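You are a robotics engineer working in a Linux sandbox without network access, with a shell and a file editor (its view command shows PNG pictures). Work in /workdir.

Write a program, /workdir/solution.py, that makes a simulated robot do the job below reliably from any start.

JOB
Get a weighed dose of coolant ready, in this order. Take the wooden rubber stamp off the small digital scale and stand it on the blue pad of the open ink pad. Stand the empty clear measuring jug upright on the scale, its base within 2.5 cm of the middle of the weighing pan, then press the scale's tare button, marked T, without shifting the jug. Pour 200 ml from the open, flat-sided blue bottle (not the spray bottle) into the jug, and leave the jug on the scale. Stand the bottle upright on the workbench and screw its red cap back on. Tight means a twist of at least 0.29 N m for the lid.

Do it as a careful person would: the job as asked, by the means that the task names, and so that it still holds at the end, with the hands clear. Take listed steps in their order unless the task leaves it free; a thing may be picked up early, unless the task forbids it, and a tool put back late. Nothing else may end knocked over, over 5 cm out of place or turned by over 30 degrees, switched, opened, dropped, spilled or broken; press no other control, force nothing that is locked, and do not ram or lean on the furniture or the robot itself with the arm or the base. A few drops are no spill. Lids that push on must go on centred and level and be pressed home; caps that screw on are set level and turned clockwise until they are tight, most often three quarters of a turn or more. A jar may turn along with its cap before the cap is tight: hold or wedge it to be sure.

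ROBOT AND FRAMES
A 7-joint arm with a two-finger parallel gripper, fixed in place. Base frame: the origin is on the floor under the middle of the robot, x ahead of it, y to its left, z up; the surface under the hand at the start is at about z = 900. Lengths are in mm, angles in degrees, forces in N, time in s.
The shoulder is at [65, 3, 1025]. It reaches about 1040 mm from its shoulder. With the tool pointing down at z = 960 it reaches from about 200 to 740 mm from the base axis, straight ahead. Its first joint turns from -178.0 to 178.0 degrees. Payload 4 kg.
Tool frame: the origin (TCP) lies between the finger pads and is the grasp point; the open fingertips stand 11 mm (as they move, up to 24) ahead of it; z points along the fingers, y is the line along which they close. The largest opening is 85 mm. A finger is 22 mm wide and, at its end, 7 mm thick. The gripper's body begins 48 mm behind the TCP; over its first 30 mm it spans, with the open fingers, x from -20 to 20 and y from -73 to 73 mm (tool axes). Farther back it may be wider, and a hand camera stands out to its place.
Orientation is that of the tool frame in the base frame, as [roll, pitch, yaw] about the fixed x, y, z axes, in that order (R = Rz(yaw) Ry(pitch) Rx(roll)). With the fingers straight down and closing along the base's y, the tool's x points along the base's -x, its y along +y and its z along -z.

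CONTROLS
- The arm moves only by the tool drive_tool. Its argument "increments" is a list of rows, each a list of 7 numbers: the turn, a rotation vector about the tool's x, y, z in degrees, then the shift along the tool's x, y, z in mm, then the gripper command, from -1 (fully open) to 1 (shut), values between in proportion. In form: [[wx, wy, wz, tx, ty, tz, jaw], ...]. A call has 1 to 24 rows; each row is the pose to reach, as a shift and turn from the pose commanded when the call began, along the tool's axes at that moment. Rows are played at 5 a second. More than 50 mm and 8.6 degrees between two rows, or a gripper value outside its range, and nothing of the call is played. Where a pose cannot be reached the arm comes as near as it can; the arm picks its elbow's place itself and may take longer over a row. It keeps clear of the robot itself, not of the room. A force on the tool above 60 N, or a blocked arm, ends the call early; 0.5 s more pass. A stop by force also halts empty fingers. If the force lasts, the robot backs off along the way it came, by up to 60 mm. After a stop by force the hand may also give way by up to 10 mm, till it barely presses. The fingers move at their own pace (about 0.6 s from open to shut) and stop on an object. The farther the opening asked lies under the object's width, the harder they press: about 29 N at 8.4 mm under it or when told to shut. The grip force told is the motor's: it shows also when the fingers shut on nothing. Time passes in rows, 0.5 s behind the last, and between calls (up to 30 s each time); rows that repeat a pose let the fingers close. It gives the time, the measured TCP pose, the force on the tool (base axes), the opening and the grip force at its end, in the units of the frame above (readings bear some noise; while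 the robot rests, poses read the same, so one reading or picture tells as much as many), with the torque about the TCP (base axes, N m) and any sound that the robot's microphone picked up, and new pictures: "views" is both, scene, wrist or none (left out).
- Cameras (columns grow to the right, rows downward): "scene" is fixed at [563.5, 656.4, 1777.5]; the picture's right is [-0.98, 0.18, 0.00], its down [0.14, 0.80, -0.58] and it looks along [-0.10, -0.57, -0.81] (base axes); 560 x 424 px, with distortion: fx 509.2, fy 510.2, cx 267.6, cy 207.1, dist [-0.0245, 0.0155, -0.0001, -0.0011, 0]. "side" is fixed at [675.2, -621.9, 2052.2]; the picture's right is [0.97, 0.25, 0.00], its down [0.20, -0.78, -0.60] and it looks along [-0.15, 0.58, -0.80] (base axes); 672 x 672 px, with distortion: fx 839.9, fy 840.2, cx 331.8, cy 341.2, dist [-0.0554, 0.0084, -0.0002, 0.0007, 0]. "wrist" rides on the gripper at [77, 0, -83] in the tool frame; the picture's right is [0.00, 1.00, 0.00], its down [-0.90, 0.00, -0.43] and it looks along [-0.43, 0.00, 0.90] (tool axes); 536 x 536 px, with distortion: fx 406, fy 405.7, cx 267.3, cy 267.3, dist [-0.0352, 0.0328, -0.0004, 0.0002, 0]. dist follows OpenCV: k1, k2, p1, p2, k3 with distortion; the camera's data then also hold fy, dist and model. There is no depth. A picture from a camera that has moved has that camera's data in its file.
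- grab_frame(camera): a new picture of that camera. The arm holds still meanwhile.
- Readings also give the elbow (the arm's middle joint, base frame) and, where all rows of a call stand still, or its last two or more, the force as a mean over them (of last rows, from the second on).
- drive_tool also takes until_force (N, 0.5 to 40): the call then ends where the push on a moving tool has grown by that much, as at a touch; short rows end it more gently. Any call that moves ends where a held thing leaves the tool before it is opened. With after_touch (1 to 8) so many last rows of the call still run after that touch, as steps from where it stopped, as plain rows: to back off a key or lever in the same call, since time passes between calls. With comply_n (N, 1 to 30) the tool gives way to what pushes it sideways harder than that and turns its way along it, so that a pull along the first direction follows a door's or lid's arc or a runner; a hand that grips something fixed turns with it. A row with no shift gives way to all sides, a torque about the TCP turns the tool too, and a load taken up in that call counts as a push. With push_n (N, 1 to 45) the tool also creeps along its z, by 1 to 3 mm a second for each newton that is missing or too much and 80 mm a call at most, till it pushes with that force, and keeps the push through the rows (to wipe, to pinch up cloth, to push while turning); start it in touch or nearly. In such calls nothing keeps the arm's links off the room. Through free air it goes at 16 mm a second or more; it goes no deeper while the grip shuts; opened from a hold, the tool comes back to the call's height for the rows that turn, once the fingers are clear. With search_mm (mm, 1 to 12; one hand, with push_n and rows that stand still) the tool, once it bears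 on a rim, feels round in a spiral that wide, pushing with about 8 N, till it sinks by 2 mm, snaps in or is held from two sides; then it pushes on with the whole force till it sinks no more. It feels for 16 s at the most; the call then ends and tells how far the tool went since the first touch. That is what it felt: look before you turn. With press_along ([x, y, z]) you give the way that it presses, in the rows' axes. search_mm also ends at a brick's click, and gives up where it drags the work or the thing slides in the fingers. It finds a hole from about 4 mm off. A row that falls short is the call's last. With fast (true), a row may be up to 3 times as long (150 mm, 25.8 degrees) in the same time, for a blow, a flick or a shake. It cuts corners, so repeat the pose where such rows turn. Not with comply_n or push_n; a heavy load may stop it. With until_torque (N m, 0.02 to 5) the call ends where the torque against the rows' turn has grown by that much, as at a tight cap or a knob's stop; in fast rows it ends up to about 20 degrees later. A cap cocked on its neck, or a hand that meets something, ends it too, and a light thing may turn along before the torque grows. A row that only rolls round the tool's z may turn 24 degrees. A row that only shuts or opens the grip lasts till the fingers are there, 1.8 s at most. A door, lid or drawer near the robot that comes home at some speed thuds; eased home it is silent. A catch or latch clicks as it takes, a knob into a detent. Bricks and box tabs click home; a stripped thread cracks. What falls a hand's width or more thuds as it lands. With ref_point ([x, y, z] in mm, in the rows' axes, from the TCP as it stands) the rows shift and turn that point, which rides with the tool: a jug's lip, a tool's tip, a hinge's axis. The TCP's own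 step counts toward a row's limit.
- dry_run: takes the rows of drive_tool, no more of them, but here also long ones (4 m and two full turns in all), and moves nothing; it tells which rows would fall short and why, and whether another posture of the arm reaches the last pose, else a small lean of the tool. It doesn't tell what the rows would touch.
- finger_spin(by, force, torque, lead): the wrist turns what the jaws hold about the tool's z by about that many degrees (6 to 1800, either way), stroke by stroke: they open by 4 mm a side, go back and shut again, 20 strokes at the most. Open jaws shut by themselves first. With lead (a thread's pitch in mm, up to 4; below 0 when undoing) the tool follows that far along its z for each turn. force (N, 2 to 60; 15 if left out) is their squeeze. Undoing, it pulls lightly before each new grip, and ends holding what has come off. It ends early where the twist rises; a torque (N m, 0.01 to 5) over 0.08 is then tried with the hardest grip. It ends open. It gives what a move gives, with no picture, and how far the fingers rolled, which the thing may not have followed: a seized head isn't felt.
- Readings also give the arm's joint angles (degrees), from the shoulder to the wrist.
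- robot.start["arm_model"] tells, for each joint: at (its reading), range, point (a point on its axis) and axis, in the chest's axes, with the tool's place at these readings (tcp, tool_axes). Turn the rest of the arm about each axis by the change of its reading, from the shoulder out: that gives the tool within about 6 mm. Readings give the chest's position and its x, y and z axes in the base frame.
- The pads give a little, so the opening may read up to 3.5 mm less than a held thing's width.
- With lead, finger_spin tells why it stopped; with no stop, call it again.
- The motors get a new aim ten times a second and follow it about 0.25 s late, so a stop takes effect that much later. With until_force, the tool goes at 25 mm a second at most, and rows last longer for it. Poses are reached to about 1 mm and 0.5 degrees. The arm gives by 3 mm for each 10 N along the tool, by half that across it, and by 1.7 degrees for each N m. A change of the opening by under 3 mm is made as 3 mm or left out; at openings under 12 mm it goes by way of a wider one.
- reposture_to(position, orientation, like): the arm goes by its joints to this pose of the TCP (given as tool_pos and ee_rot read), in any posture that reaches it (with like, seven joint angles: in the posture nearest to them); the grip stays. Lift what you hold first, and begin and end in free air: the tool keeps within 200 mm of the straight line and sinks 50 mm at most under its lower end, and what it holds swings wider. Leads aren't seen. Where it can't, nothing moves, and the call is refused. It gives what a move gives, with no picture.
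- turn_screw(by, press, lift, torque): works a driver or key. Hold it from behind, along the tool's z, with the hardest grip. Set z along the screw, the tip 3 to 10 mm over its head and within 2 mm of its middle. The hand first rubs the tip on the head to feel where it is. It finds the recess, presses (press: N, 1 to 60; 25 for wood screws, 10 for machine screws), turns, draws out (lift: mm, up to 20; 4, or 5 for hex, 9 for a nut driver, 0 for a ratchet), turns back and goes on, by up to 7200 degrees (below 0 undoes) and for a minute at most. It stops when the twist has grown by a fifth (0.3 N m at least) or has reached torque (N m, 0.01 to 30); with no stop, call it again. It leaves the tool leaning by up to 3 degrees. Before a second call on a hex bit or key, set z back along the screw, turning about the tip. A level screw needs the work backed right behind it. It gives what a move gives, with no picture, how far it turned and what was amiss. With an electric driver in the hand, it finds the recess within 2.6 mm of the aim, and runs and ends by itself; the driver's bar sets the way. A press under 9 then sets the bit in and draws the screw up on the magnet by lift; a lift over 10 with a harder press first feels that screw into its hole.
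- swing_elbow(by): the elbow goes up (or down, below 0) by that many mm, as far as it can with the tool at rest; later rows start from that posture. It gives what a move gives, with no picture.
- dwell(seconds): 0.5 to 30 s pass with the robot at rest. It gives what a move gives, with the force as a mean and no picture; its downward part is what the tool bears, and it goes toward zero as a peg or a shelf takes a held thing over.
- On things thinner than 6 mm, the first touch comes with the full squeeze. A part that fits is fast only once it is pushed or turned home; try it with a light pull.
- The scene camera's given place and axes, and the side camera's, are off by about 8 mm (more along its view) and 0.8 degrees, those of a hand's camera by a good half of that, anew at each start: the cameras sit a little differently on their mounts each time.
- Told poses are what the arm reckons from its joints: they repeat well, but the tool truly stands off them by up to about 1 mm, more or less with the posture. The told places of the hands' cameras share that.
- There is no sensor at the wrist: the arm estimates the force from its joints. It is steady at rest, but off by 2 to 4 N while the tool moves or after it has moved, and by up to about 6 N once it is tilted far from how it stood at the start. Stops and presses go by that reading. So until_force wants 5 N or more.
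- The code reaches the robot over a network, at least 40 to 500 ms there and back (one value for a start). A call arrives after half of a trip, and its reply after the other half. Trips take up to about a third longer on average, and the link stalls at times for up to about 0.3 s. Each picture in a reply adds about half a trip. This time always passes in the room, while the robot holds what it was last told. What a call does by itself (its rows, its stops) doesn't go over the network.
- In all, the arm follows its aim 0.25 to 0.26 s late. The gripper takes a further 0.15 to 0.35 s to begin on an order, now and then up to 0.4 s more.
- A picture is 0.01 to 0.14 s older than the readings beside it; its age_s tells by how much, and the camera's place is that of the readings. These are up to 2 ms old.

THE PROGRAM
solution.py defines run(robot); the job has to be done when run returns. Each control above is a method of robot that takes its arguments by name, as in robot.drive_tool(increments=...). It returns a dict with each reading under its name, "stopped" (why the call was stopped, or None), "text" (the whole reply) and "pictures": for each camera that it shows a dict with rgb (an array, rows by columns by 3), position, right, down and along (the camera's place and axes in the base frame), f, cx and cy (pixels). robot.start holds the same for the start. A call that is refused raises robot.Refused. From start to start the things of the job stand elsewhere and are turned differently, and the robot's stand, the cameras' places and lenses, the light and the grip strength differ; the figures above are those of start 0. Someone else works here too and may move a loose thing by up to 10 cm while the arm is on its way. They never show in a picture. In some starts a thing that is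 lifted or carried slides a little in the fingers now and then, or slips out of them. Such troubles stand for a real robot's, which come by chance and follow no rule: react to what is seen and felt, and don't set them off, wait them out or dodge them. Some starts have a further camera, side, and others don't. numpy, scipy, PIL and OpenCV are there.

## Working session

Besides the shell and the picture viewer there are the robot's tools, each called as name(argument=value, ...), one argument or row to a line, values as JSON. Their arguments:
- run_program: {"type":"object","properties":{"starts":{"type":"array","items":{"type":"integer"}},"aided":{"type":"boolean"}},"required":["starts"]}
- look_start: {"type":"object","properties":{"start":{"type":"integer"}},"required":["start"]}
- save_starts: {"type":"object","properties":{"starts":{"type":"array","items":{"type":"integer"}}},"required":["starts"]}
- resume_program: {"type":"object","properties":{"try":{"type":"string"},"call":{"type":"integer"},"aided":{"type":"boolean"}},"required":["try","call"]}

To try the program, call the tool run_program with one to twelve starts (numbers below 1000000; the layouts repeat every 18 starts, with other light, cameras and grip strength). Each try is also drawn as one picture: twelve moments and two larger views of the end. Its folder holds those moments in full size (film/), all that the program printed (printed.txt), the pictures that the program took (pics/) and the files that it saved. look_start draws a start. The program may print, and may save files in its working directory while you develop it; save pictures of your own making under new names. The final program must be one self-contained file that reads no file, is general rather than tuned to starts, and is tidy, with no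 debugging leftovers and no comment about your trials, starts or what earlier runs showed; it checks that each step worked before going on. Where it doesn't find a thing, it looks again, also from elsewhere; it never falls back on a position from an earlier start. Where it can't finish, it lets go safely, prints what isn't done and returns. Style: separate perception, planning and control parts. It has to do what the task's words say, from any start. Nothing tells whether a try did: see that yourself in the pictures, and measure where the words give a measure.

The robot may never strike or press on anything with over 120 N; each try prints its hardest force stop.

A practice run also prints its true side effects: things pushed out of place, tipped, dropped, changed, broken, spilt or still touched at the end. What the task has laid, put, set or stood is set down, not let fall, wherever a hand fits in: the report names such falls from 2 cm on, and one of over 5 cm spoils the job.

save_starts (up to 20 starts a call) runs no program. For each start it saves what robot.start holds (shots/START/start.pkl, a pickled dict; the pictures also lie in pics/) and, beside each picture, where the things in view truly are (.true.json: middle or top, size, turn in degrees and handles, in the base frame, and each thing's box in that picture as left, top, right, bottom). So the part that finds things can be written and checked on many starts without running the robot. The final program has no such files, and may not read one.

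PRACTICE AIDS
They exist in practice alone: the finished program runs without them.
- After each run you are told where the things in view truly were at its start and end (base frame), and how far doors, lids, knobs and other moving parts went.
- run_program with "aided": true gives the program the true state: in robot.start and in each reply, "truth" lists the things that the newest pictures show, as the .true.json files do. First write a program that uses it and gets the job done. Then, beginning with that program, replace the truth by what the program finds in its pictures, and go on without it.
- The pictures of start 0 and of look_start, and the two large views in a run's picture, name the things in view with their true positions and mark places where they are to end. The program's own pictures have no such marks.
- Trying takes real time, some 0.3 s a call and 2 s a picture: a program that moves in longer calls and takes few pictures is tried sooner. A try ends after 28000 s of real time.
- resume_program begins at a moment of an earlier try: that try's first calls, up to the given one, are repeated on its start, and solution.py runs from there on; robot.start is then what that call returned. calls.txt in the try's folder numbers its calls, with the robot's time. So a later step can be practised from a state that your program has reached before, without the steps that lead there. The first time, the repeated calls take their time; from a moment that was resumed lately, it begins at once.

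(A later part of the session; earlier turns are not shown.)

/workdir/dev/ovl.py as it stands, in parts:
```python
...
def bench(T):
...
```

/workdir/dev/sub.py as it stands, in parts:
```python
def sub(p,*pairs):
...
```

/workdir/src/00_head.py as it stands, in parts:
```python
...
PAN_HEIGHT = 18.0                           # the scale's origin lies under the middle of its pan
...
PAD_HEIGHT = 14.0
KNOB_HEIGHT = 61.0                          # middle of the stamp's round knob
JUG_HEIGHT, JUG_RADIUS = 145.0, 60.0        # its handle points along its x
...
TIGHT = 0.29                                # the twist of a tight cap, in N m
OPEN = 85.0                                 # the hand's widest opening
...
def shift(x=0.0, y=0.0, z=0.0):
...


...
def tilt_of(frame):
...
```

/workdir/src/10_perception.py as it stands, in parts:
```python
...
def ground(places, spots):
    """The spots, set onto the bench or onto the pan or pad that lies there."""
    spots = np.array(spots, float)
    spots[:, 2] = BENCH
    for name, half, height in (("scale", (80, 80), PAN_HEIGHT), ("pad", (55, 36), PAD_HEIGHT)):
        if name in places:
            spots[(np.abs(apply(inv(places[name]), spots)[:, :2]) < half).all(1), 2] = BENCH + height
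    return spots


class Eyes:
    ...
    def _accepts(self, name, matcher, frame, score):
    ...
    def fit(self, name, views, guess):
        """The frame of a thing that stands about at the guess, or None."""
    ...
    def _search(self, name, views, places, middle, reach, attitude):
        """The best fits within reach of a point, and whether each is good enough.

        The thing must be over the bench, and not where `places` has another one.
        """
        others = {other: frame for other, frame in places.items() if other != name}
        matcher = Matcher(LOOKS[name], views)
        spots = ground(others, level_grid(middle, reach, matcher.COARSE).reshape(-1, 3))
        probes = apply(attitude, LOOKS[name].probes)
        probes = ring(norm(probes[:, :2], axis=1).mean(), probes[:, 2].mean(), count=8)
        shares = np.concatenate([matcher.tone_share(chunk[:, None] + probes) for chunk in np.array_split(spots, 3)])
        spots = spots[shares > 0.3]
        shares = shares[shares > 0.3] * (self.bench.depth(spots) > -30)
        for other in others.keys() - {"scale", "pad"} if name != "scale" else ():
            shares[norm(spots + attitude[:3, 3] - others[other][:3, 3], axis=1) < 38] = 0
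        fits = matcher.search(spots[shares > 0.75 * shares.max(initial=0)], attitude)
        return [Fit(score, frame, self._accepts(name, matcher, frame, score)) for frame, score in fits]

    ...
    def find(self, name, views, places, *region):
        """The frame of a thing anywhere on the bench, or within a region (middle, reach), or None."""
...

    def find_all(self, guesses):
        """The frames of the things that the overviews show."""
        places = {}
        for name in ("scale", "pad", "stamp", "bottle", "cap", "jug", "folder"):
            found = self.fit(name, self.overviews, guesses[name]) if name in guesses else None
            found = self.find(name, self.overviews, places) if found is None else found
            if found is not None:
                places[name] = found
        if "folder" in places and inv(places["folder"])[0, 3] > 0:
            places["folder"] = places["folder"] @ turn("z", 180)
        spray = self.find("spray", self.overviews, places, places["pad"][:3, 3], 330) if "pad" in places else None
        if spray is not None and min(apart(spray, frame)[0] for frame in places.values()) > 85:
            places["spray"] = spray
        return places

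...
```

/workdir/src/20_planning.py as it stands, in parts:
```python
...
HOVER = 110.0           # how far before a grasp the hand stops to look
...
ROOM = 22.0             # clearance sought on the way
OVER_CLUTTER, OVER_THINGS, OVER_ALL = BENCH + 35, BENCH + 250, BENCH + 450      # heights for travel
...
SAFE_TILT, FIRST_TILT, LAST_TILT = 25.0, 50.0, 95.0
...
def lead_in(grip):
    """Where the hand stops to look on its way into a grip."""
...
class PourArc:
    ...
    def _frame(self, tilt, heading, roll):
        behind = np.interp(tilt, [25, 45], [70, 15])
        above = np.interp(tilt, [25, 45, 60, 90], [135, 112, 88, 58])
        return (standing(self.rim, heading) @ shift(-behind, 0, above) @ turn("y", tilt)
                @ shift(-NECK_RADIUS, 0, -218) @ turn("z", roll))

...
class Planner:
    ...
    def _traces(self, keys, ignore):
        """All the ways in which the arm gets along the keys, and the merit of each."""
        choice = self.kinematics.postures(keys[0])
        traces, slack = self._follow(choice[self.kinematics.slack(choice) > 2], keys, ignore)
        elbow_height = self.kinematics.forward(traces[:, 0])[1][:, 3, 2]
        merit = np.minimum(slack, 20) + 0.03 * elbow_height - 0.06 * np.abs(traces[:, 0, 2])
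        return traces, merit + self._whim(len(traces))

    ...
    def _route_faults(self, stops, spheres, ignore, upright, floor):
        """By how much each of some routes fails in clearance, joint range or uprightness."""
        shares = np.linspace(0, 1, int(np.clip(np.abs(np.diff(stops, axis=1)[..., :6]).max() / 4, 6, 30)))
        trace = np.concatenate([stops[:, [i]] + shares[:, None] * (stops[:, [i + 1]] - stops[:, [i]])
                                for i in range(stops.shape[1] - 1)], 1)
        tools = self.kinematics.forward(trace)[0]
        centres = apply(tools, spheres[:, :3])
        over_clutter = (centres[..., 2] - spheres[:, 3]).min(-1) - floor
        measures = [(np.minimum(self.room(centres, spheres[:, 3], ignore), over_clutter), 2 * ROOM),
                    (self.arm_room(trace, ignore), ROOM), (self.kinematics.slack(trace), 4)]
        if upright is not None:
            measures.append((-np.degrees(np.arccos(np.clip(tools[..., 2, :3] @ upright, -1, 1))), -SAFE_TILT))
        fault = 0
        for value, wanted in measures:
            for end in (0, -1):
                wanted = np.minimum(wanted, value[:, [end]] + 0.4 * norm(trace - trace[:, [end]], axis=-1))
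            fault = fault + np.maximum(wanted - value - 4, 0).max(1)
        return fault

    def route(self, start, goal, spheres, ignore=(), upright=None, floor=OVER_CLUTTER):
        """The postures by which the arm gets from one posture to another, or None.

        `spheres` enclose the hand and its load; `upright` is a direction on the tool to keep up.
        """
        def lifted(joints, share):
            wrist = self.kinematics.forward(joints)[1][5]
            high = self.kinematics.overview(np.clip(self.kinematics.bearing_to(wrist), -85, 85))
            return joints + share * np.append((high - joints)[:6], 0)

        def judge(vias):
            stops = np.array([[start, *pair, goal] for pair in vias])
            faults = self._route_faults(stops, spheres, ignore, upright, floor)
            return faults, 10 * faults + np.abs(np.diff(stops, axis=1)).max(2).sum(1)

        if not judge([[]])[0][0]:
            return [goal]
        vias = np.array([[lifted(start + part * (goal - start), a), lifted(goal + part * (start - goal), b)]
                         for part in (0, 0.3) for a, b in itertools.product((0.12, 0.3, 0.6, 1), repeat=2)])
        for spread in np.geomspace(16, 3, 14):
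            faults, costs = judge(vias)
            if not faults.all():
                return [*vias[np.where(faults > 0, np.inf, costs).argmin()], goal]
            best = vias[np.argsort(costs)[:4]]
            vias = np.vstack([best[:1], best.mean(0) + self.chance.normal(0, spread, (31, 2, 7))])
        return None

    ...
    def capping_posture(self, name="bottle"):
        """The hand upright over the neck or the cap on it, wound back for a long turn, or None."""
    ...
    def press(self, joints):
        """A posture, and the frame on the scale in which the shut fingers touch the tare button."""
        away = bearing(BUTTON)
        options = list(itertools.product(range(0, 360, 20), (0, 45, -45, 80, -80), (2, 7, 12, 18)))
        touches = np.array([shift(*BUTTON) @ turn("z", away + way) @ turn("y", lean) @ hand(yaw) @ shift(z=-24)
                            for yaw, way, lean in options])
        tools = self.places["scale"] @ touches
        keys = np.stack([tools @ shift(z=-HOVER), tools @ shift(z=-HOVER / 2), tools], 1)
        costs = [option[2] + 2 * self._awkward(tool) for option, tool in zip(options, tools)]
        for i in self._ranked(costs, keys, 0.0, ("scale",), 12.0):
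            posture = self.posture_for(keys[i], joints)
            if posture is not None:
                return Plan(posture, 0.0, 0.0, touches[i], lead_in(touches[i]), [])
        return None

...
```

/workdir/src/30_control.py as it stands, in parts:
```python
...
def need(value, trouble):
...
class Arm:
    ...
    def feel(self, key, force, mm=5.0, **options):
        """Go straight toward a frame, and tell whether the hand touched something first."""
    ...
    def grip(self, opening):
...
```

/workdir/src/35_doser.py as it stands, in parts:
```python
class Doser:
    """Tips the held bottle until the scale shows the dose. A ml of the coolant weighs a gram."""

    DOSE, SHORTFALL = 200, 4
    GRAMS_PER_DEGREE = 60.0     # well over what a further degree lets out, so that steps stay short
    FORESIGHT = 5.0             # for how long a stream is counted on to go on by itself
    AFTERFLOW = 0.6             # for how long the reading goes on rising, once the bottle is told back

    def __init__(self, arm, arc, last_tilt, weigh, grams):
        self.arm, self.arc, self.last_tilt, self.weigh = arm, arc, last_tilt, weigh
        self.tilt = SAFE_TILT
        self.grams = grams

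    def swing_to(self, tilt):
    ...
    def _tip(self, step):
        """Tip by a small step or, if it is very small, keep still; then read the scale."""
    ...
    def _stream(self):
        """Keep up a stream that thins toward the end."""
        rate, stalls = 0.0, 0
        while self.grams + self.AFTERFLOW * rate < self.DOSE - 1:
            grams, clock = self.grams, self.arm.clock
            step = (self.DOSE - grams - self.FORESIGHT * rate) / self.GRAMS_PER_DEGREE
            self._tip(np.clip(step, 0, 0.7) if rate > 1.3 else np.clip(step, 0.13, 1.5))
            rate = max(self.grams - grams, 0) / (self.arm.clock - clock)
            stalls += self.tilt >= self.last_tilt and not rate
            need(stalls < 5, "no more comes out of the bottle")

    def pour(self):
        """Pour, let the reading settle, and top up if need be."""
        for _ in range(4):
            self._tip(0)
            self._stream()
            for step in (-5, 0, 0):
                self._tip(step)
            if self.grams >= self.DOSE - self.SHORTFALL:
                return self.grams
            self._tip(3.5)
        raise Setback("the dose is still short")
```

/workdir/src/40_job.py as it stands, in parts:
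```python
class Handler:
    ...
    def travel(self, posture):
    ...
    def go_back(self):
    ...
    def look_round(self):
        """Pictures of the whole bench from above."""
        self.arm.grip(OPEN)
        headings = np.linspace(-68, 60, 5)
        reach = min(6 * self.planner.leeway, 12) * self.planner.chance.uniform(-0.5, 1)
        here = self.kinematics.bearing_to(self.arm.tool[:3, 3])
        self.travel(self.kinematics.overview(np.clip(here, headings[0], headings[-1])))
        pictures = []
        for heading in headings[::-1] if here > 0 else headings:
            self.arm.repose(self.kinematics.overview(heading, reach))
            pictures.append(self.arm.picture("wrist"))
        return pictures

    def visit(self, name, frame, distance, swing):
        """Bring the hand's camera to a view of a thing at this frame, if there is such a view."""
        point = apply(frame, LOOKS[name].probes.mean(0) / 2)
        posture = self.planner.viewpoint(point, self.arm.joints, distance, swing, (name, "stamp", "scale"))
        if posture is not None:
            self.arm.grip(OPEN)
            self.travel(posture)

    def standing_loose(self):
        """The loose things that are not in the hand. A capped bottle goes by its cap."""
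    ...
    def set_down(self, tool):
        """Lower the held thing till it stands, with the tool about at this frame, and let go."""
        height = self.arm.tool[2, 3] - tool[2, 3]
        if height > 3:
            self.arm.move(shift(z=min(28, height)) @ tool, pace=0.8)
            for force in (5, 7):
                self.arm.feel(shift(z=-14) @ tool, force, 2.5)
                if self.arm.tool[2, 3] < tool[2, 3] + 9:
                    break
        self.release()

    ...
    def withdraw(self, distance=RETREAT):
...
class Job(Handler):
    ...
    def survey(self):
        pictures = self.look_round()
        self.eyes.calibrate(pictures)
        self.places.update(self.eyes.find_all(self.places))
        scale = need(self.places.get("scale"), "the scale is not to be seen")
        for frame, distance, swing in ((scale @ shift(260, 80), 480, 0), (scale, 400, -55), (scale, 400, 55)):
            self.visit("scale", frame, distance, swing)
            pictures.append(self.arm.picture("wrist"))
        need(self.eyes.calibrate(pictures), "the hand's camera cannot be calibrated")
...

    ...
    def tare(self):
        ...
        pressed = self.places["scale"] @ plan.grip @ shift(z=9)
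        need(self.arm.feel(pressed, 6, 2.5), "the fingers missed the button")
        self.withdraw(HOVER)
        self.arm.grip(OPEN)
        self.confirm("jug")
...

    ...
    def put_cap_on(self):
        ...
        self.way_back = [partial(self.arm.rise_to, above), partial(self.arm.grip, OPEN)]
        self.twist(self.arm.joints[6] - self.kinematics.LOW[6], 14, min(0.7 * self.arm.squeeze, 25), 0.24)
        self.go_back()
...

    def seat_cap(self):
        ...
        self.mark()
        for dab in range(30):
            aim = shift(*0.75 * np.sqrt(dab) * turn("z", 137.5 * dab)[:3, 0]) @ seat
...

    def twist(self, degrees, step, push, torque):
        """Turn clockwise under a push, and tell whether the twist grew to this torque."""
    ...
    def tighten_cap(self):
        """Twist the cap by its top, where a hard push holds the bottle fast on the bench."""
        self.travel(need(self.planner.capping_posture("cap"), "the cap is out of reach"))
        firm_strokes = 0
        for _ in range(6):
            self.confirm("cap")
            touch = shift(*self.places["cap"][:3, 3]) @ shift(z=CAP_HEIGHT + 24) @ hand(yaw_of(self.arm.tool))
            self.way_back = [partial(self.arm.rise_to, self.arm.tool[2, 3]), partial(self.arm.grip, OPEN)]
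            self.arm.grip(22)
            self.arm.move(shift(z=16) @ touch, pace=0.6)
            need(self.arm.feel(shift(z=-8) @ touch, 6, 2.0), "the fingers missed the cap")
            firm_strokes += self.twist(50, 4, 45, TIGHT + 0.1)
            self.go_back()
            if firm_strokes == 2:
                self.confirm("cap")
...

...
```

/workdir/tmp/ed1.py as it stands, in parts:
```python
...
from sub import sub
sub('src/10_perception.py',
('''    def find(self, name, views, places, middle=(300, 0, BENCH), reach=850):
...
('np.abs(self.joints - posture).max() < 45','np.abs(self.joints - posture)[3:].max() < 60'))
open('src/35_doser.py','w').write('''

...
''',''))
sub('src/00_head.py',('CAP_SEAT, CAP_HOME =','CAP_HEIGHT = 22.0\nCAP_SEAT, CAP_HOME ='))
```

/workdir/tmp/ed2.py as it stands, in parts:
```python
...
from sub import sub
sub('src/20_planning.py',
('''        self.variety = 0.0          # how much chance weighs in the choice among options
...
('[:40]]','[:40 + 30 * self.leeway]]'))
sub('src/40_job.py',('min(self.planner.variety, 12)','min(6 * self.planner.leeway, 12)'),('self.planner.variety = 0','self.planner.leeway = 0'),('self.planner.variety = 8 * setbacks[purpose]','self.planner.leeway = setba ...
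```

View /workdir/tmp/m.png

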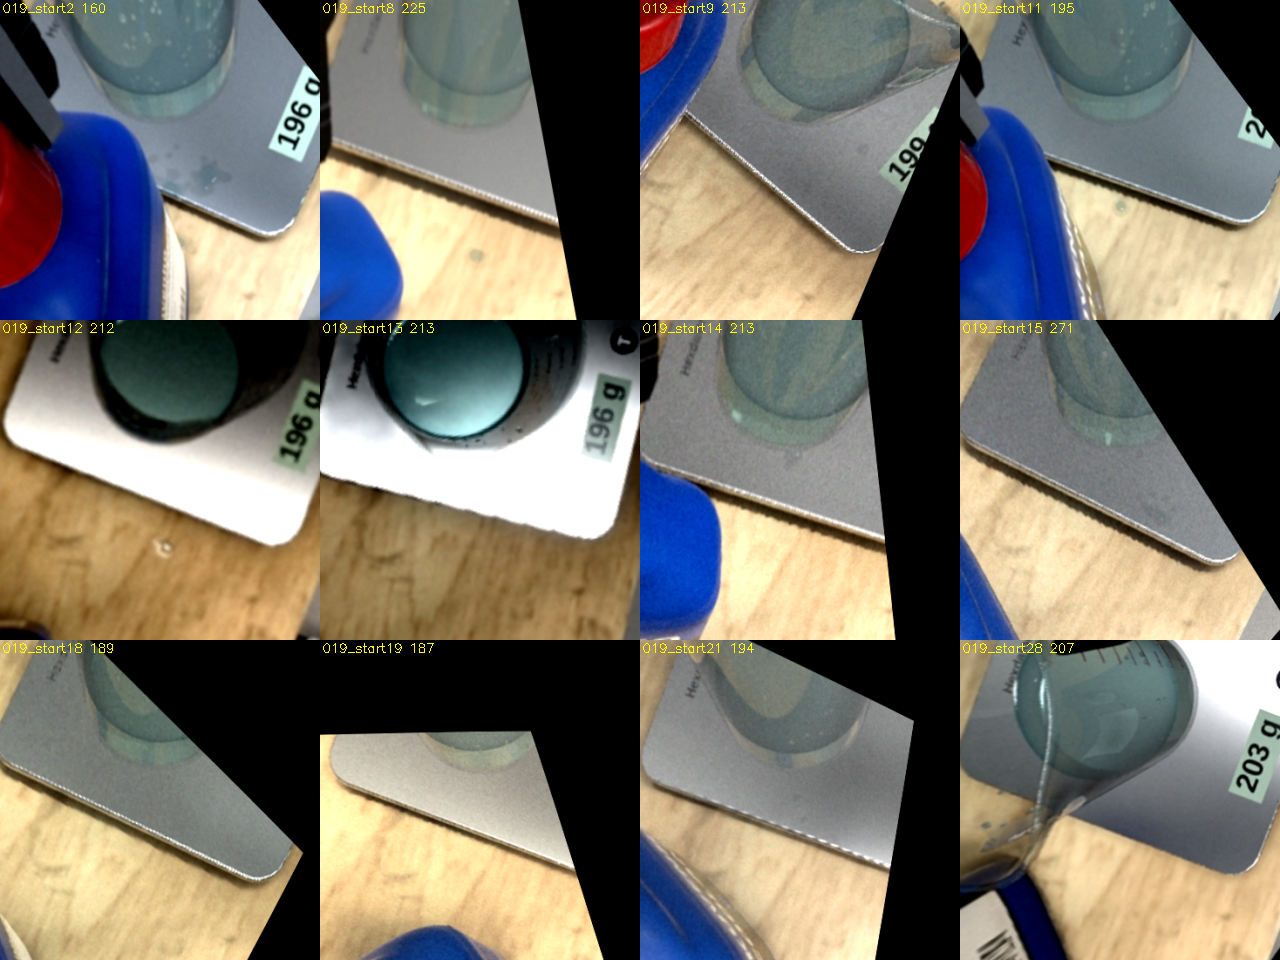

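```bash
cd /workdir && cat dev/fake.py dev/rand.py
```

```text
"""kinematic stand-in for the robot, to catch errors before a real try"""
import sys; sys.path.insert(0,'/workdir/dev')
from world import *; from truth import *
import os,time
ns=lib(); globals().update({k:v for k,v in ns.items() if k not in('start','truth')})
class Fake:
    class Refused(Exception): pass
    def __init__(s,n,P=None):
        st=start(n); s.K=Kinematics(st['chest position']); s.q=np.array(st['joint angles']); s.P=P or full(truth(n),ns); s.gap=85; s.held=None; s.t=0; s.start=s.rep(); s.start['pictures']={'wrist':0,'scene':0}; s.worst=(999,); s.g_=0; s.maxtilt=0
    def tool(s): return s.K.forward(s.q)[0]
    def rep(s,stopped=None):
        T=s.tool()
        if s.held: s.P[s.held]=T@s.g
        return {'tool_pos':T[:3,3],'ee_rot':Rotation.from_matrix(T[:3,:3]).as_euler('xyz',degrees=True),'joint angles':s.q,'finger_gap':s.gap,'finger_force':29,'wrist_force':[0,0,0],'moment':[0,0,0.4],'clock':s.t,'stopped':stopped,'text':stopped or '','chest position':[0,0,1024.8]}
    def check(s,trace,what):
        pl=Planner(s.K,s.P); T=s.K.forward(trace)[0]
        if what=='repose':
            sp=laden_spheres(s.held,inv(s.g),s.gap) if s.held else hand_spheres(s.gap)
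            a,b=pl.sweep(T,sp,(s.held,)),pl.arm_room(trace,(s.held,)); s.worst=min(s.worst,(round(a.min()),'hand',int(a.argmin()),round(s.t)),(round(b.min()),'arm',int(b.argmin()),round(s.t)))
    def grab_frame(s,camera): return {'pictures':{camera:0}}
    def dwell(s,seconds): s.t+=seconds; return s.rep()
    def reposture_to(s,position,orientation,like):
        if os.environ.get('V'): print('   ',round(s.t),np.round(like),np.round(position))
        s.check(np.linspace(s.q,like,30),'repose'); s.t+=np.abs(s.q-like).max()/20+1; s.q=np.array(like); return s.rep()
    def drive_tool(s,increments,**kw):
        R=np.array(increments); assert 1<=len(R)<=24
        T=s.tool(); path=np.array([T@nudge([*r[3:6],*r[:3]]) for r in R]); stop=None
        for a,b,r in zip([T,*path],path,R):
            d,an=apart(a,b); assert d<=50 and an<=(8.6 if np.abs(r[[0,1,3,4,5]]).max()>0 else 24),(d,an)
        if 'until_force' in kw and R[0,6]>.4: path=path[:-5]; stop='touch'
        if 'until_torque' in kw: stop='torque'; path=path[:20 if len(path)>20 else 6]
        tr,k=s.K.track(s.q[None],np.concatenate([path,path[-1:]])); s.q=np.clip(tr[0,-1],s.K.LOW,s.K.HIGH); dt=.2*len(R)+.7; s.t+=dt
        if s.K.slack(tr).min()<0: print('   slack',s.K.slack(tr).min().round(1),tr[0,s.K.slack(tr).argmin()].round(),round(s.t))
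        want=(1-R[-1,6])*42.5
        if s.held=='bottle':
            s.rep(); s.maxtilt=max(s.maxtilt,tilt_of(s.P['bottle']))
            for _ in range(20): s.g_+=dt/20*(2*max(tilt_of(s.P['bottle'])-68-s.g_/18,0))**2
        if want==0 and s.gap>0 and not s.held:
            s.gap=0; T=s.tool()
            for n in('stamp','jug','bottle','cap'):
                if Planner(s.K,{n:s.P[n]}).room(apply(T,[[0,0,12.]]),0)<6: s.held=n; s.g=inv(T)@s.P[n]; s.gap=57 if n=='bottle' and T[2,3]<1050 else WIDTHS[n]
        elif want>0:
            if s.held and s.held!='cap':
                f=s.P[s.held]; s.P[s.held]=at_height(f,min((900,914,918),key=lambda z:abs(z-2-f[2,3])))
            s.held=None; s.gap=want
        return s.rep(stop)
class V:
    def covers(s,f): return False
class B:
    def bare(s,p,r,known):
        x,y,_=(apply(inv(F.P['folder']),p)+[-138,490,0]).T; return (x-r>-147)&(y-r>-170)
class FakeEyes:
    bench=B()
    def hand_view(s,*a): return V()
    def jug_has_moved(s,*a): return False
    def find_all(s,g): return dict(F.P)
    def calibrate(s,v): return True
    def fit(s,name,v,guess):
        f=F.P[name]; return f@turn('z',180) if name in('stamp','bottle') and apart(f,guess)[1]>90 else f
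    def find(s,name,*a): return F.P[name]
    def held_cap(s,*a): return F.P['cap']
class FakeDisplay:
    def read(*a): return round(F.g_)
ns['Eyes']=FakeEyes; ns['Display']=FakeDisplay
def go(n,P=None):
    global F
    F=Fake(n,P); t=time.time(); notes=[]
    rs=Job.restand_bottle; po=Planner.pour
    def a(self): notes.append('restand'); rs(self)
    def b(self):
        p=po(self)
        if p: notes.append((p.side,int(p.last_tilt)))
        return p
    Job.restand_bottle=a; Planner.pour=b
    try: ns['run'](F)
    finally: Job.restand_bottle=rs; Planner.pour=po
    print('==',n,'time',round(F.t),'worst',F.worst,notes,'cpu',round(time.time()-t),flush=True)
if __name__=='__main__':
    for n in [int(a) for a in sys.argv[1:]] or range(18): go(n)
"""random displacements through the kinematic stand-in: python dev/rand.py first last"""
import sys,io,contextlib; sys.path.insert(0,'/workdir/dev')
import fake; from fake import *
def case(seed):
    rng=np.random.default_rng(seed); n=seed%18; P=full(truth(n),ns)
    P={k:shift(*rng.normal(0,1.5,2))@f for k,f in P.items()}
    name=['jug','bottle','pad','cap','jug','scale'][seed//18%6]
    for _ in range(200):
        d=shift(*rng.uniform(30,100)*turn('z',rng.uniform(0,360))[:3,0]); f=d@P[name]; pts=apply(f,skin(name))
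        if Planner(None,P).room(pts,0.,(name,'stamp'))>4 and apply(inv(P['scale']),pts)[:,0].min()>-145:
            P[name]=f
            if name=='scale': P['stamp']=d@P['stamp']
            break
    return n,P,name
if __name__=='__main__':
    bad=0; seeds=range(int(sys.argv[1]),int(sys.argv[2])) if sys.argv[1]!='s' else [int(x) for x in sys.argv[2:]]
    for seed in seeds:
        n,P,name=case(seed); S=shift(-138,490)@inv(P['folder']); where=apply(S,P[name][:3,3])[:2].round(),round(yaw_of(S@P[name])),round(norm(P[name][:2,3]-[60,0])); o=io.StringIO()
        with contextlib.redirect_stdout(o): go(n,P)
        o=o.getvalue().split('\n'); sb=Counter(l for l in o if 'Setback' in l)
        if sb or fake.F.worst[0]<3: print(seed,n,name,*where,dict(sb),'FAIL'*any('Not done' in l for l in o),fake.F.worst if fake.F.worst[0]<3 else '',flush=True)
```

```bash
cd /workdir && python - <<'E'
import sys; sys.path.insert(0,'dev')
from sub import sub
sub('src/10_perception.py',
("""        for other in others.keys() - {"scale", "pad"} if name != "scale" else ():""",
 """        for other in () if name in SUPPORTS else others.keys() - SUPPORTS:"""),
("""    for name, half, height in (("scale", (80, 80), PAN_HEIGHT), ("pad", (55, 36), PAD_HEIGHT)):""",
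 """    for name, (half, height) in SUPPORTS.items():"""),
("self._accepts(name, matcher, frame, score)) for frame, score in fits]","self._accepts(name, matcher, frame, score - 0.09)) for frame, score in fits]"),
("""            found = self.fit(name, self.overviews, guesses[name]) if name in guesses else None
            found = self.find(name, self.overviews, places) if found is None else found
""","""            found = self.find(name, self.overviews, places)
"""),
("def find_all(self, guesses):","def find_all(self):"))
sub('src/00_head.py',("""KNOB_HEIGHT = 61.0 ""","""SUPPORTS = {"scale": ((80, 80), PAN_HEIGHT), "pad": ((55, 36), PAD_HEIGHT)}     # half sizes, height
KNOB_HEIGHT = 61.0 """))
sub('src/20_planning.py',
("[25, 45], [70, 15])","[25, 45], [70, 8])"),("[135, 112, 88, 58]","[135, 114, 91, 61]"),
("""            measures.append((-np.degrees(np.arccos(np.clip(tools[..., 2, :3] @ upright, -1, 1))), -SAFE_TILT))
""","""            tilts = np.degrees(np.arccos(np.clip(tools[..., 2, :3] @ upright, -1, 1)))
            measures += [(-tilts, -SAFE_TILT), (-tools[..., 2, 3], -OVER_ALL - 60 * self.leeway)]
"""),
("""`upright` is a direction on the tool to keep up.
""","""`upright` is a direction on the tool to keep up, for
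        a load that is also to be carried low.
"""),
("""        keys = np.stack([tools @ shift(z=-HOVER), tools @ shift(z=-HOVER / 2), tools], 1)
""","""        stops = np.array([shift(z=-JUG_HEIGHT - ROOM), shift(z=-70), np.eye(4)])
        keys = tools[:, None] @ stops
"""),
("touches[i], lead_in(touches[i]), [])","touches[i], touches[i] @ stops[:2], [])"),
("0.06 * np.abs(traces[:, 0, 2])\n","0.06 * np.abs(traces[:, 0, 2]) - 15 * (traces[:, 0, 5] < 0)\n"))
sub('src/40_job.py',
("""        self.arm.grip(OPEN)
        headings""","""        headings"""),
("""headings[0], headings[-1])))
""","""headings[0], headings[-1])))
        self.arm.grip(OPEN)
"""),
("""            self.arm.grip(OPEN)
            self.travel(posture)
""","""            self.travel(posture)
            self.arm.grip(OPEN)
"""),
("min(28, height)","min(36, height)"),
("""        self.places.update(self.eyes.find_all(self.places))
        scale = need(self.places.get("scale"), "the scale is not to be seen")
        for frame, distance, swing in ((scale @ shift(260, 80), 480, 0), (scale, 400, -55), (scale, 400, 55)):
            self.visit("scale", frame, distance, swing)
""","""        self.places.update(self.eyes.find_all())
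        scale = need(self.places.get("scale"), "the scale is not to be seen")
        for offset, distance, swing in (((-40, 400), 480, 0), ((260, 80), 480, 0), ((), 400, -55), ((), 400, 55)):
            self.visit("scale", scale @ shift(*offset), distance, swing)
"""),
("find_all(self.places)","find_all()"),
("""        need(self.arm.feel(pressed, 6, 2.5), "the fingers missed the button")
        self.withdraw(HOVER)
""","""        need(not self.arm.feel(pressed @ shift(z=-25), 9), "the hand met something over the button")
        need(self.arm.feel(pressed, 7 + 2 * self.planner.leeway, 2.5), "the fingers missed the button")
        self.go_back()
"""),
("range(30):","range(45):"),
("self.twist(self.arm.joints[6] - self.kinematics.LOW[6], 14, min(0.7 * self.arm.squeeze, 25), 0.24)",
 "self.twist(min(self.arm.joints[6] - self.kinematics.LOW[6], 275), 14, min(0.7 * self.arm.squeeze, 25), 2 * TIGHT)"),
("""        self.travel(need(self.planner.capping_posture("cap"), "the cap is out of reach"))
        firm_strokes = 0
        for _ in range(6):
""","""        firm_strokes = 0
        for stroke in range(12):
            if stroke % 4 == 0:
                self.travel(need(self.planner.capping_posture("cap"), "the cap is out of reach"))
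"""),
("""            firm_strokes += self.twist(50, 4, 45, TIGHT + 0.1)
""","""            firm_strokes = firm_strokes + 1 if self.twist(50, 4, 45, TIGHT + 0.1) else 0
"""),
("firm_strokes == 2","firm_strokes == 3"),("self.arm.grip(22)","self.arm.grip(21)"),
('''holds the bottle fast on the bench."""''','''holds the bottle fast on the bench.

        The arm's sense of torque is rough, so it must feel the cap tight in three strokes running.
        """'''))
sub('src/35_doser.py',
("DOSE, SHORTFALL = 200, 4","DOSE, SHORTFALL = 200, 5"),
("FORESIGHT = 5.0","FORESIGHT = 4.0"),
("""    def __init__(self, arm""","""    SETTLING = 0.025            # the share by which the scale overstates liquid that still moves

    def __init__(self, arm"""),
("""        while self.grams + self.AFTERFLOW * rate < self.DOSE - 1:""","""        goal = self.DOSE + self.SETTLING * (self.DOSE - self.grams)
        while self.grams + self.AFTERFLOW * rate < goal - 2:"""),
("step = (self.DOSE - grams","step = (goal - grams"),
("""            self._tip(np.clip(step, 0, 0.7) if rate > 1.3 else np.clip(step, 0.13, 1.5))
""","""            if step < -0.5:
                self._tip(3 * step)
            else:
                self._tip(np.clip(step, 0, 0.7) if rate > 2 else np.clip(step, 0.18, 1.5))
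"""),
("(-5, 0, 0)","(-5, -5, 0, 0)"),("self._tip(3.5)","self._tip(9)"))
sub('dev/fake.py',("def find_all(s,g)","def find_all(s)"),("(2*max(tilt_of(s.P['bottle'])-68-s.g_/18,0))**2","12.3*max(tilt_of(s.P['bottle'])-69.5-s.g_/23,0)**.75"),
("if 'until_force' in kw and R[0,6]>.4:","if 'until_force' in kw and R[0,6]>.4 and kw['until_force']!=9:"),
("s.maxtilt=max(s.maxtilt,tilt_of(s.P['bottle']))","s.maxtilt=max(s.maxtilt,tilt_of(s.P['bottle']))"),
("        if what=='repose':\n","        if what=='repose':\n            s.flips+=trace[0,5]*trace[-1,5]<0\n            if s.held: s.top[s.held]=max(s.top.get(s.held,0),round((T@s.g)[:,2,3].max()-900))\n"),
("s.maxtilt=0\n","s.maxtilt=0; s.top={}; s.flips=0\n"),("notes,'cpu'","notes,F.top,F.flips,'cpu'"))
E
python dev/fake.py 2>&1 | paste - - | cut -c1-200
```

```text
The scale shows 203 g.	== 0 time 331 worst (23, 'hand', 0, 210) ['restand', (1, 95)] {'bottle': 110, 'cap': 296} 0 cpu 1
The scale shows 203 g.	== 1 time 338 worst (23, 'hand', 0, 216) ['restand', (1, 95)] {'bottle': 110, 'cap': 301} 0 cpu 1
The scale shows 203 g.	== 2 time 307 worst (23, 'hand', 0, 185) [(1, 95)] {'bottle': 110, 'cap': 300} 0 cpu 1
The scale shows 203 g.	== 3 time 345 worst (23, 'hand', 29, 164) ['restand', (-1, 95)] {'bottle': 340, 'cap': 302} 4 cpu 2
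The scale shows 203 g.	== 4 time 351 worst (23, 'hand', 0, 215) ['restand', (1, 89)] {'bottle': 341, 'cap': 395} 4 cpu 2
The scale shows 203 g.	== 5 time 337 worst (23, 'hand', 0, 201) [(1, 86)] {'bottle': 202, 'cap': 300} 4 cpu 2
The scale shows 203 g.	== 6 time 357 worst (23, 'hand', 0, 218) ['restand', (1, 89)] {'bottle': 238, 'cap': 302} 4 cpu 2
The scale shows 203 g.	== 7 time 341 worst (17, 'arm', 27, 32) ['restand', (1, 95)] {'bottle': 116, 'cap': 299} 0 cpu 2
The scale shows 203 g.	== 8 time 356 worst (23, 'hand', 0, 215) ['restand', (1, 89)] {'bottle': 242, 'cap': 522} 4 cpu 3
The scale shows 203 g.	== 9 time 322 worst (23, 'arm', 0, 0) ['restand', (1, 95)] {'bottle': 110, 'cap': 297} 0 cpu 2
The scale shows 203 g.	== 10 time 339 worst (19, 'arm', 0, 235) ['restand', (1, 95)] {'bottle': 110, 'cap': 302} 0 cpu 5
The scale shows 203 g.	== 11 time 362 worst (23, 'hand', 0, 220) ['restand', (1, 89)] {'bottle': 233, 'cap': 301} 4 cpu 3
The scale shows 203 g.	== 12 time 360 worst (21, 'arm', 29, 177) ['restand', (1, 95)] {'bottle': 305, 'cap': 298} 0 cpu 3
The scale shows 203 g.	== 13 time 340 worst (23, 'hand', 0, 218) ['restand', (1, 95)] {'bottle': 136, 'cap': 299} 0 cpu 2
The scale shows 203 g.	== 14 time 342 worst (23, 'hand', 0, 213) ['restand', (1, 89)] {'bottle': 255, 'cap': 303} 0 cpu 3
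The scale shows 203 g.	== 15 time 334 worst (23, 'hand', 0, 208) ['restand', (1, 89)] {'bottle': 266, 'cap': 366} 0 cpu 2
The scale shows 203 g.	== 16 time 326 worst (23, 'hand', 0, 206) ['restand', (1, 95)] {'bottle': 110, 'cap': 294} 0 cpu 1
The scale shows 203 g.	== 17 time 350 worst (23, 'hand', 0, 217) ['restand', (1, 89)] {'bottle': 269, 'cap': 298} 0 cpu 3
```

```bash
cd /workdir; ls; wc -l src/*.py dev/*.py; ls tmp | head -80
```

```text
dev
pics
runs
shots
solution.py
src
start0
tmp
   155 src/00_head.py
   447 src/10_perception.py
    64 src/15_display.py
   568 src/20_planning.py
   116 src/30_control.py
    61 src/35_doser.py
   413 src/40_job.py
    43 dev/ba.py
    48 dev/base0.py
    27 dev/cam0.py
    13 dev/crop.py
     8 dev/e1.py
    23 dev/e2.py
    28 dev/e3.py
    21 dev/e4.py
    17 dev/e5.py
    13 dev/e6.py
    19 dev/extra1.py
    81 dev/fake.py
    41 dev/kin0.py
    23 dev/logs.py
    16 dev/mont.py
    26 dev/ovl.py
    21 dev/rand.py
    50 dev/rec.py
     8 dev/snaps.py
    40 dev/stub.py
     5 dev/sub.py
    13 dev/summ.py
    30 dev/tplan.py
    24 dev/truth.py
    52 dev/watch.py
    12 dev/weigh.py
    27 dev/world.py
    14 dev/x1.py
  2567 total
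a.png
a.txt
b.png
b.txt
cal0.npy
cal1.npy
cal2.npy
cal3.npy
cal4.npy
cal5.npy
cal6.npy
disp.pkl
dose.pkl
ed1.py
ed2.py
f1.txt
f2.txt
fixed.pkl
glyphs.pkl
k.py
m.png
m2.png
pairs.pkl
s_019_start11.pkl
s_019_start12.pkl
s_019_start13.pkl
s_019_start14.pkl
s_019_start15.pkl
s_019_start18.pkl
s_019_start19.pkl
s_019_start2.pkl
s_019_start21.pkl
s_019_start28.pkl
s_019_start8.pkl
s_019_start9.pkl
t1.py
t10.py
t11.py
t12.py
t13.py
t14.py
t15.py
t16.py
t17.py
t18.py
t19.py
t2.py
t20.py
t21.py
t22.py
t23.py
t24.py
t25.py
t26.py
t27.py
t28.py
t29.py
t3.py
t30.py
t31.py
t32.py
t33.py
t34.py
t35.py
t36.py
t37.py
t38.py
t39.py
t4.py
t40.py
t41.py
t5.py
t6.py
t7.py
t8.py
t9.py
yaw.pkl
```

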